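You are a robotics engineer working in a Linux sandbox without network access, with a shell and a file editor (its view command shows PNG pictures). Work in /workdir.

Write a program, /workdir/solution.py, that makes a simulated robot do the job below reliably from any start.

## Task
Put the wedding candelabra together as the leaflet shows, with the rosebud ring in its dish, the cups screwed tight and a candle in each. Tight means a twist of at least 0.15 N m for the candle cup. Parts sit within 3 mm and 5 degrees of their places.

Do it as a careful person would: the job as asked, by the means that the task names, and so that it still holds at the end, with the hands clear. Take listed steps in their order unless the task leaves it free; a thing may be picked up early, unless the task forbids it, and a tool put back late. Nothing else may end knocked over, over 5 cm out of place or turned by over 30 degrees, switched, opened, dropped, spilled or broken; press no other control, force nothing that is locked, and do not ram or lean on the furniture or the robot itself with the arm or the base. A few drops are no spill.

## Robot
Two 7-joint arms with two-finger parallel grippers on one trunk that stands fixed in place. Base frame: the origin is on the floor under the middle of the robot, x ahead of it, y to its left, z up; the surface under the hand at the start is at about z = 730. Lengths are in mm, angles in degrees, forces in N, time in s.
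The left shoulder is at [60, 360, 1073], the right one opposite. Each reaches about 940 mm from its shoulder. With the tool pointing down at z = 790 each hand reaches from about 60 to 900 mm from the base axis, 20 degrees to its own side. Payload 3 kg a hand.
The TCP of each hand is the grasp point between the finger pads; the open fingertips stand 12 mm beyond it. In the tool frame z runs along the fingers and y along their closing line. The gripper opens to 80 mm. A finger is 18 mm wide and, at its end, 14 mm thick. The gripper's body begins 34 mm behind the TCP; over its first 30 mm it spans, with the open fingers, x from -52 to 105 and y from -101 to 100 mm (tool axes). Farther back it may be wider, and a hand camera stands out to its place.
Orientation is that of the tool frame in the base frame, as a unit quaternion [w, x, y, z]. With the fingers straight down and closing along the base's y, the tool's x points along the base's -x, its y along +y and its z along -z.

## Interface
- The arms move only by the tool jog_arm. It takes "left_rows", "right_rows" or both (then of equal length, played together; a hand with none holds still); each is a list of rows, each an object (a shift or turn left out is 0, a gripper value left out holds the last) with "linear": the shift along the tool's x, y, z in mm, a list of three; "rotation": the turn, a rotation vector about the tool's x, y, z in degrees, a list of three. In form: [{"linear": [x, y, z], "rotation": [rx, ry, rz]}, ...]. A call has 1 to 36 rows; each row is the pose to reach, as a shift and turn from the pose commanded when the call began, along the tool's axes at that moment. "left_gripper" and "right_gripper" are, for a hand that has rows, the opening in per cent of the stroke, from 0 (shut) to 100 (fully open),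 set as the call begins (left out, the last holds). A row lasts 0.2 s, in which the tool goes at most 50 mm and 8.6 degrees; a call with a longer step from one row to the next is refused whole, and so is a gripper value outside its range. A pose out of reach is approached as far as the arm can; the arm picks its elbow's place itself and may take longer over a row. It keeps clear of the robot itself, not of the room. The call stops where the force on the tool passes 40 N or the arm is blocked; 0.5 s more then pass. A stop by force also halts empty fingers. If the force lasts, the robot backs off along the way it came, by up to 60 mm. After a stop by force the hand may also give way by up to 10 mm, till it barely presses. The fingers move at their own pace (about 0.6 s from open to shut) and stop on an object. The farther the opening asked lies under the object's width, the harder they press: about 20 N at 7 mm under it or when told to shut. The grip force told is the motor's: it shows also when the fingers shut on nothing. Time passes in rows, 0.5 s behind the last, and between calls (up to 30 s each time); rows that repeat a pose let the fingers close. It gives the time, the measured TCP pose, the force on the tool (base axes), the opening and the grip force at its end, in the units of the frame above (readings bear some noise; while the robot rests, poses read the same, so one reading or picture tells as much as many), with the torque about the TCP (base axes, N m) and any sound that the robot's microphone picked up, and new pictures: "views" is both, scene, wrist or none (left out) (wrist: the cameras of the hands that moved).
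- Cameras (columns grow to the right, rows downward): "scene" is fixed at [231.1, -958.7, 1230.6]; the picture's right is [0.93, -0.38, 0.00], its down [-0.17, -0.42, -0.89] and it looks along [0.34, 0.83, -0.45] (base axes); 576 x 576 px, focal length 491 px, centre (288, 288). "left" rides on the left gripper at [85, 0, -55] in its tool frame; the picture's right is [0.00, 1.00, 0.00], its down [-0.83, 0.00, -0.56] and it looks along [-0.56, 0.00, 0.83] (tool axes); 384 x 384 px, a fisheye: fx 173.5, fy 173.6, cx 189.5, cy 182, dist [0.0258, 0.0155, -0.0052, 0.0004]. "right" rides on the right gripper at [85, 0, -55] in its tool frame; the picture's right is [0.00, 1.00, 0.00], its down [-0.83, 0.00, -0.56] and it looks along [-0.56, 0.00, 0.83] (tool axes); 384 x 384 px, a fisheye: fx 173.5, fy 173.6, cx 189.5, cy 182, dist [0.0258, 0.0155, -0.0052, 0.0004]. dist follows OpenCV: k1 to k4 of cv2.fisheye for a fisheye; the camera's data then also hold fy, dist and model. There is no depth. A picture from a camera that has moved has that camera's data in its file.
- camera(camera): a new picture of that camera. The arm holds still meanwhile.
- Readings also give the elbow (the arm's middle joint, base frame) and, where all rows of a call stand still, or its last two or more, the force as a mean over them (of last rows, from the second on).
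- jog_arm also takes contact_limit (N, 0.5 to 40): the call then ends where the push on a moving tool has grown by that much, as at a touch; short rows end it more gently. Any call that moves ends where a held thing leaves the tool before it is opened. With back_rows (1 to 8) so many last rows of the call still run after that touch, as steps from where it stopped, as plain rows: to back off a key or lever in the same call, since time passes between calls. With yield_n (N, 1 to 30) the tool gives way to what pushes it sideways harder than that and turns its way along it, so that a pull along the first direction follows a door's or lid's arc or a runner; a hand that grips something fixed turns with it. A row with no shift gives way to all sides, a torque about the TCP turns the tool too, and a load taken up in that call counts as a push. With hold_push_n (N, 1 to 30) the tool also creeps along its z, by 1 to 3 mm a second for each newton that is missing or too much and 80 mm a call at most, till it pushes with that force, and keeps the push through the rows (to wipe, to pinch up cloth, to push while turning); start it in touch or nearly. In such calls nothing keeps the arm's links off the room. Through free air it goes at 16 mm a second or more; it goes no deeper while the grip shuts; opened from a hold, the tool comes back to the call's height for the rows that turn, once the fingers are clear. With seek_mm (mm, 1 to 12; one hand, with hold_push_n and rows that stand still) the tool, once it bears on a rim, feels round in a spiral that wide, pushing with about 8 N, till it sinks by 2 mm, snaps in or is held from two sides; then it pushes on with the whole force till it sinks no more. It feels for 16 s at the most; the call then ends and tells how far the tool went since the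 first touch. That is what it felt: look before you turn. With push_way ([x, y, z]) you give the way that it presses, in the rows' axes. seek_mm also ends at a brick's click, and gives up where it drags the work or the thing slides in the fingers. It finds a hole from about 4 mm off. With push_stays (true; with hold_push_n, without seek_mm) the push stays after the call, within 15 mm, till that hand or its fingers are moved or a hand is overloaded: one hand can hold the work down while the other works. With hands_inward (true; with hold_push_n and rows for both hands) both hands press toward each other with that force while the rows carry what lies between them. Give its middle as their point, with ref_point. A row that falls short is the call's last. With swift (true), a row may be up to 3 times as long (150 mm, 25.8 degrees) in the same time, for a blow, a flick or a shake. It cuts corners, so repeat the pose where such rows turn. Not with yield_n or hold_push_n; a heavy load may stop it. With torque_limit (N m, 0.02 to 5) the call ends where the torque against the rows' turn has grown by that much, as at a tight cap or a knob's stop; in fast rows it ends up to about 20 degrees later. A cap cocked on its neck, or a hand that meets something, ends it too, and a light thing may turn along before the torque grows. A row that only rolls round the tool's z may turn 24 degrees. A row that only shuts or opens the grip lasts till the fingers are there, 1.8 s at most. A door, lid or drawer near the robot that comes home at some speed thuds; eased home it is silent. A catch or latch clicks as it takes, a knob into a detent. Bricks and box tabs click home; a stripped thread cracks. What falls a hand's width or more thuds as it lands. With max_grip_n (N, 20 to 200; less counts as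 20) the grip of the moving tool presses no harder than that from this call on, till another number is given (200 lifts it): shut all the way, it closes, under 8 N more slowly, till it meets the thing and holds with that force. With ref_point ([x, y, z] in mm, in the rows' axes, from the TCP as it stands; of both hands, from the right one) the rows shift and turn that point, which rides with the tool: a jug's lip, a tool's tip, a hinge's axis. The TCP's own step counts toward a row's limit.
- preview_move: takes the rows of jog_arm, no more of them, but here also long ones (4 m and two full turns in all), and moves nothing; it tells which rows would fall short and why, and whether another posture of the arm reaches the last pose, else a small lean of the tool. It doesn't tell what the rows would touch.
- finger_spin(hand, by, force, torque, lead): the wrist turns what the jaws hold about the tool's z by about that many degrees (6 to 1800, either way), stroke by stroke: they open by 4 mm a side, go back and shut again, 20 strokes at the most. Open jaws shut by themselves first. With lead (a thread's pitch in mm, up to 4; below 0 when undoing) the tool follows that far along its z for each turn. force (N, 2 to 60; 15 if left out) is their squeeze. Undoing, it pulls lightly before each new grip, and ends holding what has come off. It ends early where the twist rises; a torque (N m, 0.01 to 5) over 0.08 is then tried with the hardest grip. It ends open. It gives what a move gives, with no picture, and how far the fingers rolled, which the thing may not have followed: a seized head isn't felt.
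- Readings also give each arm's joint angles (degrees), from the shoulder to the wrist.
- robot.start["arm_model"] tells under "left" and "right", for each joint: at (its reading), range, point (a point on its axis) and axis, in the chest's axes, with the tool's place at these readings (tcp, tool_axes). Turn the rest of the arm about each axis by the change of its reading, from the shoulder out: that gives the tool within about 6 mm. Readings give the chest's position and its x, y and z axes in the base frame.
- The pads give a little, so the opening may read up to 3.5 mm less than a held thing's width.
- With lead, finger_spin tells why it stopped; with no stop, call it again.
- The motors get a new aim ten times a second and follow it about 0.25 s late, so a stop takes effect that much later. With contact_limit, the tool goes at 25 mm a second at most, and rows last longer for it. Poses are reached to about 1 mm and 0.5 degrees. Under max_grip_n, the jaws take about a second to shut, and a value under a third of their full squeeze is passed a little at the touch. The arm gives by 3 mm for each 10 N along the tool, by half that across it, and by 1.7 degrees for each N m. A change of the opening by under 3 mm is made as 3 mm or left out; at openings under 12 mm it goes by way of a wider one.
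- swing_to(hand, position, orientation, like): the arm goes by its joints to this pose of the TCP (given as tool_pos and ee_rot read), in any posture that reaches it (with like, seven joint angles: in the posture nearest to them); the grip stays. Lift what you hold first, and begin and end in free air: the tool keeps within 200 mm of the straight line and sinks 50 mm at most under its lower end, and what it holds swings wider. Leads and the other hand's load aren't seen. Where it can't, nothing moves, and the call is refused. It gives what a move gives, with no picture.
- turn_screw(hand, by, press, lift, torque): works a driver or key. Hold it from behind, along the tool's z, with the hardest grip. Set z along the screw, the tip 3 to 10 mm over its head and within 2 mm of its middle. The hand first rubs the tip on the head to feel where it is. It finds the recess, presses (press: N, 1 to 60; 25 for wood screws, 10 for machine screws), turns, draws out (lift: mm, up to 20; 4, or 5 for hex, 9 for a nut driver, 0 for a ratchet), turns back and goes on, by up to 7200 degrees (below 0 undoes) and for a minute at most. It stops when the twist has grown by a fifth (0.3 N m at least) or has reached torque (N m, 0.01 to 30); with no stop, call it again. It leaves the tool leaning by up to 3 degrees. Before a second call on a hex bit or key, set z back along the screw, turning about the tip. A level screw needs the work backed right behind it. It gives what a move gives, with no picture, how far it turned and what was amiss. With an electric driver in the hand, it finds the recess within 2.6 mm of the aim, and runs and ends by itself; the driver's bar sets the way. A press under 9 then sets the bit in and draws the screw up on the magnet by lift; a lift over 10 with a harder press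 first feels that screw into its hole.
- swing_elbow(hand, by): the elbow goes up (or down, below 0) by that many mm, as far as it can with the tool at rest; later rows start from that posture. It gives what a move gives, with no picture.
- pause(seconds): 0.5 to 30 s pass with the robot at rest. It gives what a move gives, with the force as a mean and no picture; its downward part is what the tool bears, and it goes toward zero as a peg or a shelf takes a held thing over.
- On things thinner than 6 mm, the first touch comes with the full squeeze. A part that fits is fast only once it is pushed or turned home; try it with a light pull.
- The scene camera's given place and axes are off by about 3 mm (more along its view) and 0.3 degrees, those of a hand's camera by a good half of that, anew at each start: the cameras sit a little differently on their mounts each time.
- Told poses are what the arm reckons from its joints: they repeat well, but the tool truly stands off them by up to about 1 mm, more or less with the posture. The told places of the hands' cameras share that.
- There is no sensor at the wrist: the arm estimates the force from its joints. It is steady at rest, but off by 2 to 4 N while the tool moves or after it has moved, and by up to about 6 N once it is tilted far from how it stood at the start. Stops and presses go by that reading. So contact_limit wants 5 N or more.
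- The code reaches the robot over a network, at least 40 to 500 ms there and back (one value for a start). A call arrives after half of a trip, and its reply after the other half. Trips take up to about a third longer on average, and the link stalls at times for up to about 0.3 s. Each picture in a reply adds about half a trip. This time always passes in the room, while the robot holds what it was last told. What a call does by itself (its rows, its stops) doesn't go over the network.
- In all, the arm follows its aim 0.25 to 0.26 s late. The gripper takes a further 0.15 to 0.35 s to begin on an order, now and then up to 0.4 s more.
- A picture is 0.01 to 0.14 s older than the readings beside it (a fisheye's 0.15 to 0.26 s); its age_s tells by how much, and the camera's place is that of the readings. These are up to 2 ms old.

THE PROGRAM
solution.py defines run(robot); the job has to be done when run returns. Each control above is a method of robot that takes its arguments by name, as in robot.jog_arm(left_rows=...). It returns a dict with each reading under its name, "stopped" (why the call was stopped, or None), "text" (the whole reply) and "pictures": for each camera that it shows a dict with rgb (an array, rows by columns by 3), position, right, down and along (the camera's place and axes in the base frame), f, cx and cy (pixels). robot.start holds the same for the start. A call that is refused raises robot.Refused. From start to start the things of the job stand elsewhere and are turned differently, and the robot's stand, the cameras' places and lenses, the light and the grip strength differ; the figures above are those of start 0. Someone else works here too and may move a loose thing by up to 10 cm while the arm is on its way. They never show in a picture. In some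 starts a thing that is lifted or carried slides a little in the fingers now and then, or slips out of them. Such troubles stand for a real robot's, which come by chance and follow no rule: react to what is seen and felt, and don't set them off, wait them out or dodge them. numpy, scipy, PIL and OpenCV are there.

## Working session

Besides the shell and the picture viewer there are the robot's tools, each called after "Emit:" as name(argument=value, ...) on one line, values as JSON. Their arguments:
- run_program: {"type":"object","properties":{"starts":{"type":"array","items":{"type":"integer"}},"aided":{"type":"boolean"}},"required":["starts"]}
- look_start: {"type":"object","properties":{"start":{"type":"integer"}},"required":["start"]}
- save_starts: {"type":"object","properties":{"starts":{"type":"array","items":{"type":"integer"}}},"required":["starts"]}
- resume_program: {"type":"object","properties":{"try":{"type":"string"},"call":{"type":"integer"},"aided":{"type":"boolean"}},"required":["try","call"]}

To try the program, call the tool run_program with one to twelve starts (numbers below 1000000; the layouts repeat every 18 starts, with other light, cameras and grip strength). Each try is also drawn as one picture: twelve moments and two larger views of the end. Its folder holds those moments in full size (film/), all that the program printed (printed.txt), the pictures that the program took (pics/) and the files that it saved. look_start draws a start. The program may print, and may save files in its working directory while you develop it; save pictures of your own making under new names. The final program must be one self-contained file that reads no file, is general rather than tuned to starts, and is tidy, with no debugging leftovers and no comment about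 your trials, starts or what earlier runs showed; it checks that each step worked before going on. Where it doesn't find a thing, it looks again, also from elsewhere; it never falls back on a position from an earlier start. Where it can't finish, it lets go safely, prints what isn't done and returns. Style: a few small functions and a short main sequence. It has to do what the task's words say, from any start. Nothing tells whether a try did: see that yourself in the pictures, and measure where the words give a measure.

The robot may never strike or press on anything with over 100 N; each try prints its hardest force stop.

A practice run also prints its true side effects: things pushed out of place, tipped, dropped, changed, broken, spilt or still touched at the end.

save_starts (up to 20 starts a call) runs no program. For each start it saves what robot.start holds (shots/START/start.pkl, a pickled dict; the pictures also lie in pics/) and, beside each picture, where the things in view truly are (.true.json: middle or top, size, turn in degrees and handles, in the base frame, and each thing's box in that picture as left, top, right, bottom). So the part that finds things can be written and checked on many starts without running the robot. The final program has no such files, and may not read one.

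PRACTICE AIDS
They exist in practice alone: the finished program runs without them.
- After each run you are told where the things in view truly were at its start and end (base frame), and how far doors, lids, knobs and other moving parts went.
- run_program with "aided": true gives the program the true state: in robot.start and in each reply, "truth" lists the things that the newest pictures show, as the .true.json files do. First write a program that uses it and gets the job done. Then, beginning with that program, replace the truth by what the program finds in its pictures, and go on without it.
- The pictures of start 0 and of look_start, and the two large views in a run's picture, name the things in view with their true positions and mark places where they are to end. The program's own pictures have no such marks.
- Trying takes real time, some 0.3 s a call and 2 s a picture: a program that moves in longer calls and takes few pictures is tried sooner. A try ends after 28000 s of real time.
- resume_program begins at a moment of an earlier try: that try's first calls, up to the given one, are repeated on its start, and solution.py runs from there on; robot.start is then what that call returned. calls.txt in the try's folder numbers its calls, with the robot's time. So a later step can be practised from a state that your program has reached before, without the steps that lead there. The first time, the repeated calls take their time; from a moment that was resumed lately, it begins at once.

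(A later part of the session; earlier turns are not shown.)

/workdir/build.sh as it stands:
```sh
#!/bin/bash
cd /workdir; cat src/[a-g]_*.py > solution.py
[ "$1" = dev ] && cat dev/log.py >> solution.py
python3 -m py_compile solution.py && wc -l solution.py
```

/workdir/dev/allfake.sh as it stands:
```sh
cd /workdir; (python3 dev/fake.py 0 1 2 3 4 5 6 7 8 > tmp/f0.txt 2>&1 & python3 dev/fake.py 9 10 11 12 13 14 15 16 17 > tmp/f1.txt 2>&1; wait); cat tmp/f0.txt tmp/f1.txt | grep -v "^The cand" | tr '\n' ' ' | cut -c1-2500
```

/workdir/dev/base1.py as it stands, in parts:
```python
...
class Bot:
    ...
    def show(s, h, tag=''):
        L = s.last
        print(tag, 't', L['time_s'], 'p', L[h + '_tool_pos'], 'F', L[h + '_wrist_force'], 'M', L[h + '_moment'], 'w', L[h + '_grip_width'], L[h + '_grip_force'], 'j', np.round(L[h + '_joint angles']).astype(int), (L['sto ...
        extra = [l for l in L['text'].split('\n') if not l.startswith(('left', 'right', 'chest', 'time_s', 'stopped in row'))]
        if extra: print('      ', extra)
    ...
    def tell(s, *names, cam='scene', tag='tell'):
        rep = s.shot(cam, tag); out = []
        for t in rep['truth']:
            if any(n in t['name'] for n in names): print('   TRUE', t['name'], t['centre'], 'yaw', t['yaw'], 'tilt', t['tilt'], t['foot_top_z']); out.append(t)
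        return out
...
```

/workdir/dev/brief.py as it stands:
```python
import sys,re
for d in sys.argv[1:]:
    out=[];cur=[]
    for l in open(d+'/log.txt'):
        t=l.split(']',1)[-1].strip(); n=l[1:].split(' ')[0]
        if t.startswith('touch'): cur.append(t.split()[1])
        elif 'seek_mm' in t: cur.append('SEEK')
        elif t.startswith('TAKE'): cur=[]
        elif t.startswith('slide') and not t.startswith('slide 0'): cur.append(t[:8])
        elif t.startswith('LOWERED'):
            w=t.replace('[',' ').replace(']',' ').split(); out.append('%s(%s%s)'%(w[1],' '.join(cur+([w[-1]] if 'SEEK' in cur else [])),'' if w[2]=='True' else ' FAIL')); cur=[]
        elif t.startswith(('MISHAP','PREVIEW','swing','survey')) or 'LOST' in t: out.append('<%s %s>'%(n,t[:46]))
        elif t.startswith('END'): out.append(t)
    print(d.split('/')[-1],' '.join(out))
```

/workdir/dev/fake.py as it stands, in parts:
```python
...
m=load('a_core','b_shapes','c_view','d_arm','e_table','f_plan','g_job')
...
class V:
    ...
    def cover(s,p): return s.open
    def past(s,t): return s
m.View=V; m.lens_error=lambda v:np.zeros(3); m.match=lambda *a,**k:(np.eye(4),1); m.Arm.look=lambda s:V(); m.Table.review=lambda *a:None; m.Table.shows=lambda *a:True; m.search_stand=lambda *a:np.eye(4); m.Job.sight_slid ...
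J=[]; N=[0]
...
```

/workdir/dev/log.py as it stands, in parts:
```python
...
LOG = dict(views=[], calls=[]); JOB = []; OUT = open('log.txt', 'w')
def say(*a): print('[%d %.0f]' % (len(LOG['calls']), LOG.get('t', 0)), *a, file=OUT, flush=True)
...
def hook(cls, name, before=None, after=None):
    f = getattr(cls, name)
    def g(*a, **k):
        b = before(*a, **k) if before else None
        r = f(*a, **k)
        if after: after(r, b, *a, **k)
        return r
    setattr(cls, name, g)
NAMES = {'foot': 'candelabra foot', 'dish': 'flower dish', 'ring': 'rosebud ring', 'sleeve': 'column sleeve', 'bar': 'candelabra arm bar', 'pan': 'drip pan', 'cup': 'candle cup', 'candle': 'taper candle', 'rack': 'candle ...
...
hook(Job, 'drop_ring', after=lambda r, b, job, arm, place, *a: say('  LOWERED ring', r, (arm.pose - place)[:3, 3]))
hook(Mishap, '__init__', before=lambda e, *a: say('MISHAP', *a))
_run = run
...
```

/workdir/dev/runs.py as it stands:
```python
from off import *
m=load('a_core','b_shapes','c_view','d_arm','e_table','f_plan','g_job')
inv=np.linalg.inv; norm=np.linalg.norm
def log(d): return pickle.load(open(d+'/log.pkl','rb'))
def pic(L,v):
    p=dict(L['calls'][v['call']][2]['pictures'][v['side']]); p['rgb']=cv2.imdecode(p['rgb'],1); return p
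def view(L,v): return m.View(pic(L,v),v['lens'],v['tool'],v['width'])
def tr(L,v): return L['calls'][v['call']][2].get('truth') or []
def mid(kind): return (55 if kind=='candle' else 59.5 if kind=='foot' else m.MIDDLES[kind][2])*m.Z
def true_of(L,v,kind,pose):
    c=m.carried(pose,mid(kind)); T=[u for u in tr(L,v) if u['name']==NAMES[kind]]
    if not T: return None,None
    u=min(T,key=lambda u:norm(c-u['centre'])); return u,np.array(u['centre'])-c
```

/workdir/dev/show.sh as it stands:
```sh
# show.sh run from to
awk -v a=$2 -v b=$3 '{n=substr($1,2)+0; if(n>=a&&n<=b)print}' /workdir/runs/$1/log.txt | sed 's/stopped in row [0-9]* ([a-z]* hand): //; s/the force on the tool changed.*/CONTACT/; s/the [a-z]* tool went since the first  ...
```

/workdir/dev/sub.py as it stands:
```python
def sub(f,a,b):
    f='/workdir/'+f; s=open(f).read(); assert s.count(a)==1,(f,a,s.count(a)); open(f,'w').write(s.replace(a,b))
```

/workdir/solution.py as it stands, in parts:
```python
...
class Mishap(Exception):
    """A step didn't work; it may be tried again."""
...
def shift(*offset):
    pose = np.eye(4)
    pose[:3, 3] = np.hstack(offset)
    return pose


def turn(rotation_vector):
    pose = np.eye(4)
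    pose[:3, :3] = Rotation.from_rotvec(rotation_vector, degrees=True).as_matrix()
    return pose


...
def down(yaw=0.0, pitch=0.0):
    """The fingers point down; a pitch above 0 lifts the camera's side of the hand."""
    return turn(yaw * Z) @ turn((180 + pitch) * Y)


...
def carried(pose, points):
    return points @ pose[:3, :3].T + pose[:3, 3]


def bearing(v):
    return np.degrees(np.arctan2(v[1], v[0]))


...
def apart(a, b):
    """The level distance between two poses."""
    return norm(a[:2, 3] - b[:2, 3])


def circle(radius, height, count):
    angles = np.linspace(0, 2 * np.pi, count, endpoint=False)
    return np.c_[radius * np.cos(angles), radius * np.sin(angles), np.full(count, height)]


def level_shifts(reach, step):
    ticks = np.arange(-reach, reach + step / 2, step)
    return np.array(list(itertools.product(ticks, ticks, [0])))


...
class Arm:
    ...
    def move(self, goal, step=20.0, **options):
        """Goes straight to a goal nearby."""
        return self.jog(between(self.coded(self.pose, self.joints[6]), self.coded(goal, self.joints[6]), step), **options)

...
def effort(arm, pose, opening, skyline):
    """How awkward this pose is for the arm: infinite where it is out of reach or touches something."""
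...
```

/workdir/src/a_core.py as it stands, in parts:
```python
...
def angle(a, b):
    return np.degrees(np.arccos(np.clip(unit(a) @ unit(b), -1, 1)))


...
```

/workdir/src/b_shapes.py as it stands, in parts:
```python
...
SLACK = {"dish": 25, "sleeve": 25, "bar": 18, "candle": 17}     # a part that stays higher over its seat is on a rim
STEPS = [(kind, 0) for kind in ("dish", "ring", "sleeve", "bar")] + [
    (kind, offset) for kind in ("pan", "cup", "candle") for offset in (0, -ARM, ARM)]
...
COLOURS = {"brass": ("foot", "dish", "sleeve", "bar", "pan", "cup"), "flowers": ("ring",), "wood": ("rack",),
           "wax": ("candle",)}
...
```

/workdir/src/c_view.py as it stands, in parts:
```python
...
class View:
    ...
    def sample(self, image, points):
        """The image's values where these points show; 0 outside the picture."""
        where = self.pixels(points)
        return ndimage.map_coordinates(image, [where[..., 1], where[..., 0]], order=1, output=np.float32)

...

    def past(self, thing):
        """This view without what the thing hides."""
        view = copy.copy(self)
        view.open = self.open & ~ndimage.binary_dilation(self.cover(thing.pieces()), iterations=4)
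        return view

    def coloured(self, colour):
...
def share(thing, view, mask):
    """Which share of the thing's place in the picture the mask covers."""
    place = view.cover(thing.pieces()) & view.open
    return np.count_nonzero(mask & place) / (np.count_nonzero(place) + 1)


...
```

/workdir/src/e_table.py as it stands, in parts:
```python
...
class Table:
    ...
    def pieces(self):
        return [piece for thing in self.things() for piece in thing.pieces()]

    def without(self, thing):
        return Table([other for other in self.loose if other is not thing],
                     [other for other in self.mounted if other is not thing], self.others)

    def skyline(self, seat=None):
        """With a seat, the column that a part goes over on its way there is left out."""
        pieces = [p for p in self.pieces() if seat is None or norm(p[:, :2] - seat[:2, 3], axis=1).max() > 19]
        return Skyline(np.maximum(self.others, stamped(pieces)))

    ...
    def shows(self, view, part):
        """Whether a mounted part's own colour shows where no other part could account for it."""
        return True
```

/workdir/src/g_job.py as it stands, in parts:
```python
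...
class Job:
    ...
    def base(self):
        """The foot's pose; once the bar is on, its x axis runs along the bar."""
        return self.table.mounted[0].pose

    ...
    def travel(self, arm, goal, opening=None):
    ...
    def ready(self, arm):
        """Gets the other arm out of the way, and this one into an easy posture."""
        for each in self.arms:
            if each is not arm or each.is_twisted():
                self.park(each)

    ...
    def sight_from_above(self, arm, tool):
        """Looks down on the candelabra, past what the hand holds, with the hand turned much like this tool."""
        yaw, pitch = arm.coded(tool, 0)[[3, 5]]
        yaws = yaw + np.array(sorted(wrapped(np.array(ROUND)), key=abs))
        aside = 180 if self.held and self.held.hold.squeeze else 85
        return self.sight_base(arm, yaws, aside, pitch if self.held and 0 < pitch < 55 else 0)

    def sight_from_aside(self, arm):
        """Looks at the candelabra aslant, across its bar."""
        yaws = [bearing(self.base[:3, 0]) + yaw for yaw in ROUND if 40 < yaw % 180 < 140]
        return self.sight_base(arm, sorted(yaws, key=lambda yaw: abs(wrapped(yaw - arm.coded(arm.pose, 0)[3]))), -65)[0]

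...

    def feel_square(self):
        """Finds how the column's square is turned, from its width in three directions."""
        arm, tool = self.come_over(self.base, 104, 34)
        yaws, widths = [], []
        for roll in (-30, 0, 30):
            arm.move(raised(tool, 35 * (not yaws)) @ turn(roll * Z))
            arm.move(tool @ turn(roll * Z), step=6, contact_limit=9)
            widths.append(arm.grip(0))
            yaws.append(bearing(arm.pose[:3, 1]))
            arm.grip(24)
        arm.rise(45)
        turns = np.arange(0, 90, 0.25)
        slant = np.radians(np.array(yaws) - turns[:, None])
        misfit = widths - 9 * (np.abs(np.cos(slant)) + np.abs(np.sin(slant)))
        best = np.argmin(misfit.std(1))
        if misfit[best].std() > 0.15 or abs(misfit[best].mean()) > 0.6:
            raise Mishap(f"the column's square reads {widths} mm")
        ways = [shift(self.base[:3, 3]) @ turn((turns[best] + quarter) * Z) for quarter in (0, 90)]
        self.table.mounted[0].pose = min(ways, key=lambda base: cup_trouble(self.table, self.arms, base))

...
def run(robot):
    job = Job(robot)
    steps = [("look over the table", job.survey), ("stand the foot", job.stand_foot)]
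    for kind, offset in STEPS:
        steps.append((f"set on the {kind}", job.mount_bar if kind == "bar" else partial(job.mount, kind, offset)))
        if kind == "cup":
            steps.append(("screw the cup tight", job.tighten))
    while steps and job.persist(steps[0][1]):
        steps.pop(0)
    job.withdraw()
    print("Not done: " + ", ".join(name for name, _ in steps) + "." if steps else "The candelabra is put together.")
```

```bash
cd /workdir; cat > dev/ring.py <<'E'
import sys; sys.path.insert(0,'/workdir/dev')
from runs import *
for d in sys.argv[1:]:
    L=log(d); out=[]
    for v in L['views']:
        if v['tag']=='sight_from_aside' and len(v['mounted'])>2:
            g=lambda n:[np.array(u['centre'][:2]) for u in tr(L,v) if u['name']==NAMES[n]]
            if g('ring') and g('foot'): out.append('%d,%d'%tuple(g('ring')[0]-g('foot')[0]))
    print(d[5:],' '.join(out))
E
python3 dev/ring.py runs/022_*
```

```text
022_start0 -1,0 -1,0 -1,0 -1,0 -1,0 -1,0 -1,0 -1,1 -1,1 -1,1 -1,1 -1,1
022_start14 1,-1 1,-1 1,0 1,0 1,0 1,0 1,0 1,0 1,0 1,0 1,0 1,0
022_start3 0,-1 0,-1 0,-1 0,-1 0,-1 0,-1 0,-1 0,-1 1,0 0,-1 0,-1 0,-1
022_start4 0,0 0,0 0,-1 0,-1 0,-1 0,-1 0,0 -1,1 -1,0 -1,0 -1,0 -1,0
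022_start6 1,2 1,2 1,2 1,2 1,2 1,2 1,2 1,2 1,2 1,2 1,2 1,2
022_start8 -1,1 -1,1 0,1 0,1 0,1 0,1 0,1 -1,1 0,0 -1,1 -1,1 -1,1
```

```bash
cd /workdir; PYTHONPATH=dev python3 - <<'E'
from sub import sub
s=open('src/c_view.py').read()
s+='''

def ring_offset(view, base):
    """How far the ring lies off the column, from where its eight pink buds show."""
    red, green, blue = np.moveaxis(cv2.GaussianBlur(view.rgb, (0, 0), 1.0), 2, 0)
    pink = np.clip((red + blue - 2 * green) / ((red + green + blue) / 3 + 0.1), 0, 0.6) * (blue > 0.75 * green)
    pink, offsets = cv2.GaussianBlur(pink, (0, 0), 2.5), level_shifts(7, 0.25)
    buds = [carried(base @ turn(yaw * Z), circle(32.5, 53.5, 8)) for yaw in range(0, 45, 3)]
    return offsets[np.argmax(np.max([view.sample(pink, offsets[:, None] + way).mean(1) for way in buds], axis=0))]
'''
open('src/c_view.py','w').write(s)
sub('src/e_table.py','''        """Whether a mounted part's own colour shows where no other part could account for it."""
        return True
''','''        """Whether a mounted part's colour shows where no other part accounts for it, as far as the view can tell."""
        for other in self.without(part).mounted if part.kind != "ring" else ():
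            view = view.past(other, 1)
        colour, = [colour for colour, kinds in COLOURS.items() if part.kind in kinds]
        hidden = np.count_nonzero(view.cover(part.pieces()) & view.open) < 60
        return hidden or share(part, view, view.coloured(colour)) > 0.15
''')
sub('src/c_view.py','''    def past(self, thing):
        """This view without what the thing hides."""''','''    def past(self, thing, margin=4):
        """This view without the thing's place in it."""''')
sub('src/c_view.py','''self.cover(thing.pieces()), iterations=4)
        return view''','''self.cover(thing.pieces()), iterations=margin)
        return view''')
sub('src/g_job.py','''    def feel_square(self):''','''    def centre_ring(self):
        """Pushes the ring to the middle of its dish with the shut fingers, where it has come to lie off it."""
        arm = max(self.arms, key=lambda each: apart(each.pose, each.home))
        for radius in (51, 49.5, 48, None):
            offset = ring_offset(self.sight_from_aside(arm), self.base)
            if norm(offset) < CENTRED or radius is None:
                break
            sides = [(shift(self.base[:3, 3]) @ turn((bearing(offset) + swerve) * Z), abs(swerve)) for swerve in (0, 25, -25)]
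            options = [(effort(each, side @ shift(59, 0, 63) @ down(), 0, self.table.skyline()) + swerve + 20 * (each is not arm),
                        each, side) for each in self.arms for side, swerve in sides]
            _, arm, side = min(options, key=lambda option: option[0])
            self.ready(arm)
            side = self.sight_from_above(arm, side @ down())[1] @ side
            self.travel(arm, side @ shift(59, 0, 100) @ down(), 0)
            for distance, height in ((59, 63), (radius, 63), (59, 66), (59, 100)):
                arm.move(side @ shift(distance, 0, height) @ down(), step=5, contact_limit=7)
        if norm(offset) > 3:
            raise Mishap("the ring lies off the middle of its dish")

    def feel_square(self):''')
sub('src/g_job.py','''        if kind == "cup":
            steps''','''        if kind == "ring":
            steps.append(("centre the ring", job.centre_ring))
        if kind == "cup":
            steps''')
sub('src/b_shapes.py','STEPS = [','CENTRED = 1.8\nSTEPS = [')
s=open('dev/log.py').read()
s=s.replace("hook(Mishap","""_ro = ring_offset
def ring_offset(view, base):
    r = _ro(view, base); g = lambda n: [np.array(u['centre'][:2]) for u in LOG.get('truth') or [] if u['name'] == NAMES[n]]
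    say('  RING', r[:2], g('ring') and g('ring')[0] - g('foot')[0]); return r
hook(Table, 'shows', after=lambda r, b, t, v, p: r or say('  NOT SHOWN', p.kind))
hook(Mishap""")
open('dev/log.py','w').write(s)
sub('dev/fake.py',"m.search_stand=","m.ring_offset=lambda *a:np.array([2.5*np.cos(N[0]),2.5*np.sin(N[0]),0]); m.search_stand=")
sub('dev/brief.py',"'swing','survey'","'RING','NOT'")
E
bash dev/allfake.sh; ./build.sh dev; cat >> solution.py <<'E'

_cr = Job.centre_ring
def cr(job):
    global ring_offset
    arm = max(job.arms, key=lambda each: apart(each.pose, each.home))
    for b, radius in ((0, 51), (0, 49), (0, 47), (180, 51), (180, 49), (180, 47), (90, 50), (90, 48), (270, 50), (270, 48), (45, 47)):
        ring_offset(job.sight_from_aside(arm), job.base)
        side = shift(job.base[:3, 3]) @ turn(b * Z)
        if effort(arm, side @ shift(59, 0, 63) @ down(), 0, job.table.skyline()) == np.inf: say('skip', b); continue
        side = job.sight_from_above(arm, side @ down())[1] @ side
        job.travel(arm, side @ shift(59, 0, 100) @ down(), 0); say('PUSH', b, radius)
        for distance, height in ((59, 63), (radius, 63), (59, 66), (59, 100)):
            arm.move(side @ shift(distance, 0, height) @ down(), step=5, contact_limit=7)
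    _cr(job); raise SystemError
Job.centre_ring = cr
E
```

```text
layout 0    calls 308 19s layout 1    calls 319 30s layout 2    calls 301 15s layout 3    calls 304 21s layout 4    unreachable left travel [524.44 353.17 944.   133.    -0.     0.    -0.  ]    unreachable left travel [524.44 353.17 946.5  133.    -0.     0.    -0.  ]    calls 316 19s layout 5    calls 314 28s layout 6    calls 298 25s layout 7    calls 310 31s layout 8    calls 317 29s layout 9    calls 328 40s layout 10    calls 314 20s layout 11    calls 306 16s layout 12    calls 304 23s layout 13    unreachable right travel [ 812.68 -121.09 1030.79  152.9    -0.     -0.     -0.  ]    calls 302 16s layout 14    calls 313 22s layout 15    calls 308 21s layout 16    calls 306 15s layout 17    calls 321 16s 
1327 solution.py
```

Emit:
run_program(starts=[6,15], aided=true)

```text
start 6: the program ran to its end; ended at 342 s after 251 calls; force stops 0; side effects: none; picture: runs/023_start6/film.png
truly, at the start (base frame, mm): candelabra foot middle [697.0, -76.0, 789.0], turned -177.0 degrees; flower dish middle [633.0, 140.0, 738.0], turned 53.0 degrees; rosebud ring middle [559.0, -13.0, 742.0], turned -103.0 degrees; column sleeve middle [791.0, 82.0, 757.0], turned -160.0 degrees; candelabra arm bar middle [628.0, -487.0, 745.0], turned -87.0 degrees; drip pan middle [560.0, -187.0, 736.0], turned -51.0 degrees; taper candle middle [809.0, -206.0, 793.0], turned -92.0 degrees; drip pan middle [422.0, -386.0, 736.0], turned 148.0 degrees; taper candle middle [807.0, -271.0, 793.0], turned -92.0 degrees; drip pan middle [777.0, -465.0, 736.0], turned 53.0 degrees; taper candle middle [805.0, -336.0, 793.0], turned -92.0 degrees; candle cup middle [616.0, -288.0, 744.0], turned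 -66.0 degrees; candle cup middle [676.0, -279.0, 744.0], turned -53.0 degrees; candle cup middle [717.0, -222.0, 744.0], turned -171.0 degrees; yellow potted plant middle [610.0, 324.0, 766.0], turned -90.0 degrees; canopy pole middle [705.0, 340.0, 813.0], turned -90.0 degrees
truly, at the end (base frame, mm): candelabra foot middle [411.0, -45.0, 789.0], turned 180.0 degrees; flower dish middle [411.0, -45.0, 770.0], turned 32.0 degrees; rosebud ring middle [409.0, -47.0, 777.0], turned -22.0 degrees; column sleeve middle [791.0, 82.0, 757.0], turned -160.0 degrees; candelabra arm bar middle [628.0, -487.0, 745.0], turned -87.0 degrees; drip pan middle [560.0, -187.0, 736.0], turned -51.0 degrees; taper candle middle [809.0, -206.0, 793.0], turned -92.0 degrees; drip pan middle [422.0, -386.0, 736.0], turned 148.0 degrees; taper candle middle [807.0, -271.0, 793.0], turned -92.0 degrees; drip pan middle [777.0, -465.0, 736.0], turned 53.0 degrees; taper candle middle [805.0, -336.0, 793.0], turned -92.0 degrees; candle cup middle [616.0, -288.0, 744.0], turned -66.0 degrees; candle cup middle [676.0, -279.0, 744.0], turned -53.0 degrees; candle cup middle [717.0, -222.0, 744.0], turned -171.0 degrees; purple potted plant middle [610.0, 480.0, 766.0], turned -90.0 degrees; cart chassis middle [665.0, 676.0, 777.0], turned -90.0 degrees
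Traceback (most recent call last):
  File "solution.py", line 1324, in run
    try: _run(Spy(robot))
         ~~~~^^^^^^^^^^^^
  File "solution.py", line 1256, in run
    while steps and job.persist(steps[0][1]):
                    ~~~~~~~~~~~^^^^^^^^^^^^^
  File "solution.py", line 1233, in persist
    step(*arguments)
    ~~~~^^^^^^^^^^^^
  File "solution.py", line 1341, in cr
    _cr(job); raise SystemError
              ^^^^^^^^^^^^^^^^^
SystemError

start 15: the program ran to its end; ended at 723 s after 426 calls; force stops 0; side effects: none; picture: runs/023_start15/film.png
truly, at the start (base frame, mm): candelabra foot middle [670.0, 3.0, 789.0], turned -1.0 degrees; flower dish middle [522.0, 236.0, 738.0], turned -138.0 degrees; rosebud ring middle [682.0, 220.0, 742.0], turned 49.0 degrees; column sleeve middle [789.0, 333.0, 757.0], turned -74.0 degrees; candelabra arm bar middle [720.0, -423.0, 745.0], turned 83.0 degrees; drip pan middle [812.0, 100.0, 736.0], turned -57.0 degrees; taper candle middle [764.0, -118.0, 793.0], turned -121.0 degrees; drip pan middle [591.0, -341.0, 736.0], turned -67.0 degrees; taper candle middle [731.0, -174.0, 793.0], turned -121.0 degrees; drip pan middle [882.0, -340.0, 736.0], turned 135.0 degrees; taper candle middle [698.0, -229.0, 793.0], turned -121.0 degrees; candle cup middle [500.0, -173.0, 744.0], turned 132.0 degrees; candle cup middle [445.0, 0.0, 744.0], turned -91.0 degrees; candle cup middle [805.0, -349.0, 744.0], turned 35.0 degrees; canopy pole middle [705.0, 440.0, 813.0], turned -90.0 degrees; candle rack middle [731.0, -174.0, 747.0], turned -121.0 degrees
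truly, at the end (base frame, mm): candelabra foot middle [555.0, 4.0, 789.0], turned 14.0 degrees; flower dish middle [555.0, 4.0, 770.0], turned -108.0 degrees; rosebud ring middle [557.0, 5.0, 777.0], turned 49.0 degrees; column sleeve middle [789.0, 333.0, 757.0], turned -74.0 degrees; candelabra arm bar middle [720.0, -423.0, 745.0], turned 83.0 degrees; drip pan middle [812.0, 100.0, 736.0], turned -57.0 degrees; taper candle middle [764.0, -118.0, 793.0], turned -121.0 degrees; drip pan middle [591.0, -341.0, 736.0], turned -67.0 degrees; taper candle middle [731.0, -174.0, 793.0], turned -121.0 degrees; drip pan middle [882.0, -340.0, 736.0], turned 135.0 degrees; taper candle middle [698.0, -229.0, 793.0], turned -121.0 degrees; candle cup middle [500.0, -173.0, 744.0], turned 132.0 degrees; candle cup middle [445.0, 0.0, 744.0], turned -91.0 degrees; candle cup middle [805.0, -349.0, 744.0], turned 35.0 degrees; candle rack middle [731.0, -174.0, 747.0], turned -121.0 degrees; tealight holder middle [470.0, -650.0, 741.0], turned -90.0 degrees
Setback: the ring lies off the middle of its dish.
Traceback (most recent call last):
  File "solution.py", line 1324, in run
    try: _run(Spy(robot))
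         ~~~~^^^^^^^^^^^^
  File "solution.py", line 1256, in run
    while steps and job.persist(steps[0][1]):
                    ~~~~~~~~~~~^^^^^^^^^^^^^
  File "solution.py", line 1233, in persist
    step(*arguments)
    ~~~~^^^^^^^^^^^^
  File "solution.py", line 1341, in cr
    _cr(job); raise SystemError
              ^^^^^^^^^^^^^^^^^
SystemError
```

```bash
cd /workdir; for s in 6 15; do grep -E "RING|PUSH|skip|MISHAP|force on the tool" runs/023_start$s/log.txt | sed 's/stopped in.*/CONTACT/; s/  */ /g; s/jog_arm.*limit.\]//' | cut -c1-90 | sed -n '1,60p' | tr '\n' '|'; echo; echo; done
```

```text
[70 90]  [410.1, -45.5, 835.9] F [-1.2, -0.9, -14.4] w 9.0 ['CONTACT|[92 135]  [411.8, -45.1, 781.5] F [-0.2, 1.9, 2.6] w 70.8 ['CONTACT|[116 175]  [413.0, -44.3, 851.4] F [-0.6, 0.2, 0.0] w 14.3 ['CONTACT|[127 193] RING [0.8 1.5] [0. 1.]|[132 198] PUSH 0 51|[140 209] RING [-0.8 0. ] [-2. 1.]|[145 213] PUSH 0 49|[153 224] RING [-1.8 1.5] [-3. 1.]|[158 229] PUSH 0 47|[166 240] RING [-2. 0.] [-3. 1.]|[172 251] PUSH 180 51|[180 262] RING [0.5 0.2] [1. 1.]|[185 266] PUSH 180 49|[193 277] RING [3.2 1. ] [3. 1.]|[198 282] PUSH 180 47|[200 286]  [362.0, -43.1, 793.1] F [-2.7, -1.0, 1.3] w 0.0 ['CONTACT|[206 293] RING [3.2 0.8] [4. 1.]|[211 298] PUSH 90 50|[219 309] RING [ 2.8 -2. ] [ 3. -2.]|[224 312] PUSH 90 48|[232 324] RING [ 2.2 -2.2] [ 2. -3.]|[232 324] skip 270|[235 325] RING [ 2. -2.2] [ 2. -3.]|[235 325] skip 270|[238 326] RING [ 2.2 -1.8] [ 2. -3.]|[243 331] PUSH 45 47|[251 342] RING [-1. -1.2] [-2. -2.]|

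[67 112]  [620.8, 59.8, 835.1] F [-0.2, 0.6, -13.3] w 9.0 ['CONTACT|[88 156]  [555.2, 3.7, 857.8] F [-2.7, 0.8, 1.6] w 73.4 ['CONTACT|[122 224] RING [-0.5 0.2] [0. 1.]|[127 233] PUSH 0 51|[135 247] RING [-1.8 0. ] [-3. 1.]|[140 253] PUSH 0 49|[148 267] RING [-2. 0.] [-3. 1.]|[153 274] PUSH 0 47|[155 279]  [605.0, 4.0, 794.4] F [1.8, 1.6, -0.8] w 0.0 ['CONTACT|[161 288] RING [-1.8 -0.2] [-3. 0.]|[166 297] PUSH 180 51|[174 311] RING [1.2 1.2] [2. 1.]|[179 317] PUSH 180 49|[187 331] RING [2.8 1.2] [4. 1.]|[192 337] PUSH 180 47|[194 342]  [505.5, 2.6, 793.8] F [-2.5, -0.1, 0.0] w 0.0 ['CONTACT|[200 351] RING [2.5 1.2] [4. 1.]|[200 351] skip 90|[203 354] RING [2.8 1.5] [4. 1.]|[203 354] skip 90|[206 356] RING [2.5 1. ] [4. 1.]|[211 365] PUSH 270 50|[219 378] RING [3. 1.2] [4. 2.]|[224 385] PUSH 270 48|[232 399] RING [0.8 2.2] [1. 4.]|[237 408] PUSH 45 47|[239 413]  [589.8, 40.1, 793.5] F [1.8, 0.6, -1.2] w 0.0 ['CONTACT|[245 422] RING [-1.8 -1.5] [-2. -2.]|[259 447] RING [1.8 1.2] [2. 1.]|[272 471] RING [-1.5 -1.2] [-3. -2.]|[286 497] RING [2.5 2. ] [3. 3.]|[286 497] MISHAP the ring lies off the middle of its dish|[289 499] RING [1.8 2.5] [3. 3.]|[294 508] PUSH 0 51|[302 522] RING [-0.2 1.5] [-1. 3.]|[307 528] PUSH 0 49|[315 542] RING [-1.8 1.2] [-2. 2.]|[320 548] PUSH 0 47|[328 562] RING [-2. 0.] [-3. 1.]|[333 572] PUSH 180 51|[341 585] RING [0.5 2. ] [1. 1.]|[346 592] PUSH 180 49|[354 605] RING [2.5 1.8] [3. 1.]|[359 612] PUSH 180 47|[361 617]  [506.5, 2.4, 792.6] F [-2.7, -1.0, 1.2] w 0.0 ['CONTACT|[367 626] RING [2.5 1.2] [4. 0.]|[367 626] skip 90|[370 628] RING [2.8 1. ] [4. 0.]|[370 628] skip 90|[373 631] RING [2.5 1.5] [4. 0.]|[378 640] PUSH 270 50|[386 654] RING [3.5 1.2] [3. 2.]|[391 660] PUSH 270 48|[399 674] RING [3. 1.5] [3. 3.]|[404 683] PUSH 45 47|[406 688]  [590.1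, 39.7, 793.4] F [1.5, 1.3, 0.5] w 0.0 ['CONTACT|[412 697] RING [-1.8 -1.5] [-2. -3.]|[426 723] RING [1. 0.8] [2. 1.]|
```

```bash
cd /workdir; PYTHONPATH=dev python3 - <<'E'
from sub import sub
s=open('src/g_job.py').read()
a=s.index('    def centre_ring'); b=s.index('    def feel_square')
s=s[:a]+'''    def centre_ring(self):
        """Pushes the ring to the middle of its dish with the shut fingers, where it has come to lie off it."""
        arm = max(self.arms, key=lambda each: apart(each.pose, each.home))
        for pushes in range(4):
            offset = ring_offset(self.sight_from_aside(arm), self.base)
            if norm(offset) < 1.5 + 0.3 * pushes:
                return
            skyline = self.table.skyline()
            sides = [shift(self.base[:3, 3]) @ turn((bearing(offset) + swerve) * Z) for swerve in (0, 25, -25)]
            arm, side = min(itertools.product(self.arms, sides), key=lambda option: angle(option[1][:3, 0], offset)
                            + effort(option[0], option[1] @ shift(59, 0, 63) @ down(), 0, skyline) + 20 * (option[0] is not arm))
            self.ready(arm)
            side = self.sight_from_above(arm, side @ down())[1] @ side
            self.travel(arm, side @ shift(59, 0, 100) @ down(), 0)
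            for radius, height in ((59, 63), (53, 63), (59, 66), (59, 100)):
                arm.move(side @ shift(radius, 0, height) @ down(), step=5, contact_limit=7)
        raise Mishap("the ring lies off the middle of its dish")

'''+s[b:]
open('src/g_job.py','w').write(s)
sub('src/b_shapes.py','CENTRED = 1.8\n','')
E
./build.sh dev
```

```text
1325 solution.py
```

Emit:
run_program(starts=[5,7,9,11,15,16,17], aided=true)

```text
start 5: the program ran to its end; ended at 923 s after 458 calls; force stops 1, the hardest at 61 N; side effects: taper is still touched; picture: runs/024_start5/film.png
truly, at the start (base frame, mm): candelabra foot middle [592.0, 33.0, 789.0], turned -94.0 degrees; flower dish middle [609.0, 223.0, 738.0], turned -114.0 degrees; rosebud ring middle [744.0, 306.0, 742.0], turned 90.0 degrees; column sleeve middle [477.0, 284.0, 757.0], turned -5.0 degrees; candelabra arm bar middle [514.0, -293.0, 745.0], turned 178.0 degrees; drip pan middle [601.0, -145.0, 736.0], turned 62.0 degrees; taper candle middle [826.0, -89.0, 793.0], turned -93.0 degrees; drip pan middle [753.0, 115.0, 736.0], turned 48.0 degrees; taper candle middle [822.0, -154.0, 793.0], turned -93.0 degrees; drip pan middle [719.0, -154.0, 736.0], turned -173.0 degrees; taper candle middle [819.0, -219.0, 793.0], turned -93.0 degrees; candle cup middle [708.0, 18.0, 744.0], turned -87.0 degrees; candle cup middle [714.0, -86.0, 744.0], turned 161.0 degrees; candle cup middle [484.0, -22.0, 744.0], turned 21.0 degrees; canopy pole middle [705.0, 440.0, 813.0], turned -90.0 degrees; yellow potted plant middle [610.0, 424.0, 766.0], turned -90.0 degrees
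truly, at the end (base frame, mm): candelabra foot middle [442.0, 166.0, 789.0], turned -91.0 degrees; flower dish middle [442.0, 165.0, 770.0], turned 53.0 degrees; rosebud ring middle [443.0, 163.0, 777.0], turned 166.0 degrees; column sleeve middle [442.0, 166.0, 792.0], turned -19.0 degrees; candelabra arm bar middle [442.0, 166.0, 834.0], turned 179.0 degrees; drip pan middle [442.0, 166.0, 847.0], turned 153.0 degrees; taper candle middle [826.0, -89.0, 793.0], turned -93.0 degrees; drip pan middle [364.0, 167.0, 847.0], turned 113.0 degrees; taper candle middle [333.0, -590.0, 1030.0], turned -135.0 degrees; drip pan middle [520.0, 164.0, 847.0], turned -114.0 degrees; taper candle middle [442.0, 166.0, 913.0], turned -59.0 degrees; candle cup middle [442.0, 166.0, 861.0], turned -120.0 degrees; candle cup middle [520.0, 165.0, 861.0], turned -72.0 degrees; candle cup middle [364.0, 167.0, 861.0], turned 176.0 degrees; tealight holder middle [470.0, -650.0, 741.0], turned -90.0 degrees; pink potted plant middle [610.0, 502.0, 766.0], turned -90.0 degrees
Setback: the right hand didn't get there: stopped in row 2 (right hand): the force on the tool passed its limit at 61 N (the readings are from after the stop); the commanded pose is now the measured one.
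Setback: the right hand has no clear way.
Setback: the right hand has no clear way.
Setback: the right hand has no clear way.
Setback: the right hand has no clear way.
Setback: the right hand has no clear way.
Setback: the right hand has no clear way.
Setback: the right hand has no clear way.
Not done: set on the candle, set on the candle.

start 7: the program ran to its end; ended at 1252 s after 702 calls; force stops 0; side effects: none; picture: runs/024_start7/film.png
truly, at the start (base frame, mm): candelabra foot middle [492.0, -20.0, 789.0], turned 169.0 degrees; flower dish middle [544.0, 290.0, 738.0], turned 45.0 degrees; rosebud ring middle [709.0, 237.0, 742.0], turned -141.0 degrees; column sleeve middle [691.0, 88.0, 757.0], turned 57.0 degrees; candelabra arm bar middle [577.0, -369.0, 745.0], turned -14.0 degrees; drip pan middle [691.0, -37.0, 736.0], turned -180.0 degrees; taper candle middle [768.0, -117.0, 793.0], turned -97.0 degrees; drip pan middle [405.0, -188.0, 736.0], turned 26.0 degrees; taper candle middle [760.0, -182.0, 793.0], turned -97.0 degrees; drip pan middle [545.0, -169.0, 736.0], turned -66.0 degrees; taper candle middle [753.0, -246.0, 793.0], turned -97.0 degrees; candle cup middle [746.0, -315.0, 744.0], turned -111.0 degrees; candle cup middle [571.0, -279.0, 744.0], turned -129.0 degrees; candle cup middle [661.0, -135.0, 744.0], turned 50.0 degrees; leaflet middle [924.0, 35.0, 863.0], turned -90.0 degrees; canopy pole middle [655.0, 440.0, 813.0], turned -90.0 degrees
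truly, at the end (base frame, mm): candelabra foot middle [410.0, -4.0, 789.0], turned -164.0 degrees; flower dish middle [410.0, -4.0, 770.0], turned 64.0 degrees; rosebud ring middle [410.0, -4.0, 777.0], turned -102.0 degrees; column sleeve middle [410.0, -4.0, 792.0], turned 66.0 degrees; candelabra arm bar middle [410.0, -4.0, 834.0], turned 106.0 degrees; drip pan middle [389.0, 71.0, 847.0], turned 162.0 degrees; taper candle middle [389.0, 71.0, 913.0], turned 166.0 degrees; drip pan middle [410.0, -4.0, 847.0], turned 29.0 degrees; taper candle middle [432.0, -79.0, 913.0], turned -104.0 degrees; drip pan middle [432.0, -79.0, 847.0], turned -44.0 degrees; taper candle middle [410.0, -4.0, 913.0], turned -89.0 degrees; candle cup middle [389.0, 71.0, 861.0], turned -27.0 degrees; candle cup middle [410.0, -4.0, 861.0], turned -88.0 degrees; candle cup middle [432.0, -79.0, 861.0], turned -39.0 degrees; tealight holder middle [420.0, -650.0, 741.0], turned -90.0 degrees; purple potted plant middle [560.0, 580.0, 766.0], turned -90.0 degrees
Setback: the sleeve isn't where it was.
Setback: the sleeve didn't come up: stopped in row 6 (left hand): the held thing left the tool; the commanded pose is now the measured one.
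Setback: the sleeve didn't come up: stopped in row 4 (left hand): the held thing left the tool; the commanded pose is now the measured one.
Setback: the cup didn't come up: stopped in row 6 (right hand): the held thing left the tool; the commanded pose is now the measured one.
Setback: the cup isn't where it was.
The candelabra is put together.

start 9: the program ran to its end; ended at 787 s after 364 calls; force stops 0; side effects: none; picture: runs/024_start9/film.png
truly, at the start (base frame, mm): candelabra foot middle [613.0, 84.0, 789.0], turned 15.0 degrees; flower dish middle [616.0, 260.0, 738.0], turned -61.0 degrees; rosebud ring middle [757.0, 248.0, 742.0], turned -102.0 degrees; column sleeve middle [449.0, 163.0, 757.0], turned -47.0 degrees; candelabra arm bar middle [642.0, -398.0, 745.0], turned -92.0 degrees; drip pan middle [642.0, -249.0, 736.0], turned -38.0 degrees; taper candle middle [745.0, -65.0, 793.0], turned -90.0 degrees; drip pan middle [444.0, 51.0, 736.0], turned -36.0 degrees; taper candle middle [745.0, -130.0, 793.0], turned -90.0 degrees; drip pan middle [505.0, -44.0, 736.0], turned 79.0 degrees; taper candle middle [745.0, -195.0, 793.0], turned -90.0 degrees; candle cup middle [740.0, -267.0, 744.0], turned 20.0 degrees; candle cup middle [828.0, -179.0, 744.0], turned -52.0 degrees; candle cup middle [592.0, -76.0, 744.0], turned -31.0 degrees; tealight holder middle [420.0, -600.0, 741.0], turned -90.0 degrees; walnut block middle [535.0, -642.0, 745.0], turned -90.0 degrees
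truly, at the end (base frame, mm): candelabra foot middle [602.0, 76.0, 789.0], turned 9.0 degrees; flower dish middle [602.0, 76.0, 770.0], turned -142.0 degrees; rosebud ring middle [600.0, 76.0, 777.0], turned -83.0 degrees; column sleeve middle [602.0, 76.0, 792.0], turned -80.0 degrees; candelabra arm bar middle [602.0, 76.0, 834.0], turned -171.0 degrees; drip pan middle [602.0, 77.0, 847.0], turned -44.0 degrees; taper candle middle [745.0, -65.0, 793.0], turned -90.0 degrees; drip pan middle [524.0, 65.0, 847.0], turned -60.0 degrees; taper candle middle [745.0, -130.0, 793.0], turned -90.0 degrees; drip pan middle [678.0, 88.0, 847.0], turned 65.0 degrees; taper candle middle [745.0, -195.0, 793.0], turned -90.0 degrees; candle cup middle [602.0, 76.0, 861.0], turned 105.0 degrees; candle cup middle [828.0, -179.0, 744.0], turned -52.0 degrees; candle cup middle [525.0, 65.0, 861.0], turned -109.0 degrees; tealight holder middle [420.0, -600.0, 741.0], turned -90.0 degrees; pink potted plant middle [560.0, 552.0, 766.0], turned -90.0 degrees
Setback: no hand can bring the cup to its place.
Setback: no hand can bring the cup to its place.
Setback: no hand can bring the cup to its place.
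Setback: no hand can bring the cup to its place.
Setback: no hand can bring the cup to its place.
Setback: no hand can bring the cup to its place.
Setback: no hand can bring the cup to its place.
Not done: set on the cup, screw the cup tight, set on the candle, set on the candle, set on the candle.

start 11: the program ran to its end; ended at 1306 s after 568 calls; force stops 0; side effects: none; picture: runs/024_start11/film.png
truly, at the start (base frame, mm): candelabra foot middle [526.0, -103.0, 789.0], turned 179.0 degrees; flower dish middle [584.0, 125.0, 738.0], turned 109.0 degrees; rosebud ring middle [714.0, 125.0, 742.0], turned 1.0 degrees; column sleeve middle [660.0, 316.0, 757.0], turned 77.0 degrees; candelabra arm bar middle [706.0, -499.0, 745.0], turned -10.0 degrees; drip pan middle [466.0, 85.0, 736.0], turned -174.0 degrees; taper candle middle [692.0, -216.0, 793.0], turned -82.0 degrees; drip pan middle [746.0, -102.0, 736.0], turned -98.0 degrees; taper candle middle [701.0, -280.0, 793.0], turned -82.0 degrees; drip pan middle [373.0, -314.0, 736.0], turned 19.0 degrees; taper candle middle [711.0, -344.0, 793.0], turned -82.0 degrees; candle cup middle [652.0, -63.0, 744.0], turned 17.0 degrees; candle cup middle [570.0, -268.0, 744.0], turned 123.0 degrees; candle cup middle [680.0, 3.0, 744.0], turned 74.0 degrees; candle rack middle [701.0, -280.0, 747.0], turned -82.0 degrees; yellow potted plant middle [560.0, 374.0, 766.0], turned -90.0 degrees
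truly, at the end (base frame, mm): candelabra foot middle [403.0, -105.0, 789.0], turned 165.0 degrees; flower dish middle [402.0, -104.0, 770.0], turned -178.0 degrees; rosebud ring middle [402.0, -105.0, 777.0], turned 17.0 degrees; column sleeve middle [402.0, -104.0, 792.0], turned -131.0 degrees; candelabra arm bar middle [403.0, -105.0, 834.0], turned 76.0 degrees; drip pan middle [402.0, -105.0, 847.0], turned 179.0 degrees; taper candle middle [383.0, -180.0, 913.0], turned -104.0 degrees; drip pan middle [422.0, -30.0, 847.0], turned -49.0 degrees; taper candle middle [402.0, -104.0, 913.0], turned -95.0 degrees; drip pan middle [383.0, -180.0, 847.0], turned 30.0 degrees; taper candle middle [422.0, -29.0, 913.0], turned -59.0 degrees; candle cup middle [383.0, -180.0, 861.0], turned 82.0 degrees; candle cup middle [422.0, -29.0, 861.0], turned 93.0 degrees; candle cup middle [403.0, -105.0, 861.0], turned -46.0 degrees; tealight holder middle [420.0, -700.0, 741.0], turned -90.0 degrees; purple potted plant middle [560.0, 530.0, 766.0], turned -90.0 degrees
Setback: the right hand didn't get there: stopped in row 4 (right hand): the held thing left the tool; the commanded pose is now the measured one.
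The candelabra is put together.

start 15: the program ran to its end; ended at 1273 s after 546 calls; force stops 0; side effects: none; picture: runs/024_start15/film.png
truly, at the start (base frame, mm): candelabra foot middle [670.0, 3.0, 789.0], turned -1.0 degrees; flower dish middle [522.0, 236.0, 738.0], turned -138.0 degrees; rosebud ring middle [682.0, 220.0, 742.0], turned 49.0 degrees; column sleeve middle [789.0, 333.0, 757.0], turned -74.0 degrees; candelabra arm bar middle [720.0, -423.0, 745.0], turned 83.0 degrees; drip pan middle [812.0, 100.0, 736.0], turned -57.0 degrees; taper candle middle [764.0, -118.0, 793.0], turned -121.0 degrees; drip pan middle [591.0, -341.0, 736.0], turned -67.0 degrees; taper candle middle [731.0, -174.0, 793.0], turned -121.0 degrees; drip pan middle [882.0, -340.0, 736.0], turned 135.0 degrees; taper candle middle [698.0, -229.0, 793.0], turned -121.0 degrees; candle cup middle [500.0, -173.0, 744.0], turned 132.0 degrees; candle cup middle [445.0, 0.0, 744.0], turned -91.0 degrees; candle cup middle [805.0, -349.0, 744.0], turned 35.0 degrees; canopy pole middle [705.0, 440.0, 813.0], turned -90.0 degrees; candle rack middle [731.0, -174.0, 747.0], turned -121.0 degrees
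truly, at the end (base frame, mm): candelabra foot middle [621.0, 59.0, 789.0], turned 14.0 degrees; flower dish middle [621.0, 59.0, 770.0], turned -2.0 degrees; rosebud ring middle [621.0, 60.0, 777.0], turned 17.0 degrees; column sleeve middle [621.0, 60.0, 792.0], turned -137.0 degrees; candelabra arm bar middle [621.0, 59.0, 834.0], turned 104.0 degrees; drip pan middle [603.0, 135.0, 847.0], turned -117.0 degrees; taper candle middle [603.0, 135.0, 913.0], turned -91.0 degrees; drip pan middle [621.0, 59.0, 847.0], turned -40.0 degrees; taper candle middle [640.0, -16.0, 913.0], turned -91.0 degrees; drip pan middle [640.0, -16.0, 847.0], turned -91.0 degrees; taper candle middle [621.0, 58.0, 913.0], turned -91.0 degrees; candle cup middle [621.0, 59.0, 861.0], turned -59.0 degrees; candle cup middle [640.0, -16.0, 861.0], turned -99.0 degrees; candle cup middle [603.0, 135.0, 861.0], turned 131.0 degrees; tealight holder middle [470.0, -650.0, 741.0], turned -90.0 degrees; purple potted plant middle [610.0, 580.0, 766.0], turned -90.0 degrees
Setback: the right hand got no proper hold of the pan.
The candelabra is put together.

start 16: the program ran to its end; ended at 1215 s after 631 calls; force stops 0; side effects: none; picture: runs/024_start16/film.png
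truly, at the start (base frame, mm): candelabra foot middle [691.0, -4.0, 789.0], turned -92.0 degrees; flower dish middle [540.0, 58.0, 738.0], turned -109.0 degrees; rosebud ring middle [824.0, 137.0, 742.0], turned -71.0 degrees; column sleeve middle [756.0, 237.0, 757.0], turned -69.0 degrees; candelabra arm bar middle [772.0, -331.0, 745.0], turned 84.0 degrees; drip pan middle [692.0, -169.0, 736.0], turned -78.0 degrees; taper candle middle [847.0, -192.0, 793.0], turned -85.0 degrees; drip pan middle [685.0, -248.0, 736.0], turned -22.0 degrees; taper candle middle [853.0, -257.0, 793.0], turned -85.0 degrees; drip pan middle [531.0, -77.0, 736.0], turned 19.0 degrees; taper candle middle [858.0, -321.0, 793.0], turned -85.0 degrees; candle cup middle [812.0, -108.0, 744.0], turned -68.0 degrees; candle cup middle [617.0, -342.0, 744.0], turned -36.0 degrees; candle cup middle [601.0, -271.0, 744.0], turned 30.0 degrees; canopy pole middle [755.0, 340.0, 813.0], turned -90.0 degrees; yellow potted plant middle [660.0, 324.0, 766.0], turned -90.0 degrees
truly, at the end (base frame, mm): candelabra foot middle [453.0, 197.0, 789.0], turned -75.0 degrees; flower dish middle [453.0, 197.0, 770.0], turned 53.0 degrees; rosebud ring middle [452.0, 195.0, 777.0], turned 22.0 degrees; column sleeve middle [453.0, 197.0, 792.0], turned 133.0 degrees; candelabra arm bar middle [453.0, 197.0, 834.0], turned -165.0 degrees; drip pan middle [378.0, 177.0, 847.0], turned -128.0 degrees; taper candle middle [528.0, 216.0, 913.0], turned 105.0 degrees; drip pan middle [453.0, 197.0, 847.0], turned -46.0 degrees; taper candle middle [378.0, 177.0, 913.0], turned -151.0 degrees; drip pan middle [528.0, 216.0, 847.0], turned -15.0 degrees; taper candle middle [453.0, 197.0, 913.0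], turned -15.0 degrees; candle cup middle [453.0, 197.0, 861.0], turned -78.0 degrees; candle cup middle [377.0, 177.0, 861.0], turned -91.0 degrees; candle cup middle [528.0, 217.0, 861.0], turned -56.0 degrees; tealight holder middle [520.0, -750.0, 741.0], turned -90.0 degrees
Setback: the candle isn't where it was.
Setback: the candle isn't where it was.
The candelabra is put together.

start 17: the program ran to its end; ended at 1078 s after 574 calls; force stops 0; side effects: none; picture: runs/024_start17/film.png
truly, at the start (base frame, mm): candelabra foot middle [665.0, 85.0, 789.0], turned -93.0 degrees; flower dish middle [437.0, 200.0, 738.0], turned -38.0 degrees; rosebud ring middle [421.0, 364.0, 742.0], turned -158.0 degrees; column sleeve middle [640.0, 288.0, 757.0], turned -164.0 degrees; candelabra arm bar middle [863.0, -239.0, 745.0], turned -66.0 degrees; drip pan middle [590.0, -160.0, 736.0], turned -95.0 degrees; taper candle middle [710.0, -41.0, 793.0], turned -87.0 degrees; drip pan middle [458.0, 42.0, 736.0], turned 27.0 degrees; taper candle middle [713.0, -106.0, 793.0], turned -87.0 degrees; drip pan middle [504.0, -66.0, 736.0], turned 64.0 degrees; taper candle middle [716.0, -171.0, 793.0], turned -87.0 degrees; candle cup middle [588.0, -94.0, 744.0], turned -66.0 degrees; candle cup middle [708.0, -341.0, 744.0], turned 121.0 degrees; candle cup middle [574.0, -226.0, 744.0], turned 168.0 degrees; candle rack middle [713.0, -106.0, 747.0], turned -87.0 degrees; leaflet middle [870.0, 105.0, 863.0], turned -92.0 degrees
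truly, at the end (base frame, mm): candelabra foot middle [624.0, 147.0, 789.0], turned -159.0 degrees; flower dish middle [625.0, 147.0, 770.0], turned -121.0 degrees; rosebud ring middle [626.0, 146.0, 777.0], turned 105.0 degrees; column sleeve middle [624.0, 147.0, 792.0], turned 172.0 degrees; candelabra arm bar middle [624.0, 147.0, 834.0], turned -69.0 degrees; drip pan middle [597.0, 219.0, 847.0], turned -40.0 degrees; taper candle middle [596.0, 219.0, 913.0], turned -129.0 degrees; drip pan middle [653.0, 74.0, 847.0], turned 40.0 degrees; taper candle middle [652.0, 74.0, 913.0], turned -53.0 degrees; drip pan middle [624.0, 147.0, 847.0], turned 38.0 degrees; taper candle middle [624.0, 146.0, 913.0], turned -54.0 degrees; candle cup middle [624.0, 147.0, 861.0], turned -140.0 degrees; candle cup middle [652.0, 74.0, 861.0], turned -128.0 degrees; candle cup middle [596.0, 220.0, 861.0], turned 139.0 degrees; tealight holder middle [420.0, -600.0, 741.0], turned -90.0 degrees; purple potted plant middle [560.0, 630.0, 766.0], turned -90.0 degrees
Setback: the candle isn't where it was.
The candelabra is put together.
```

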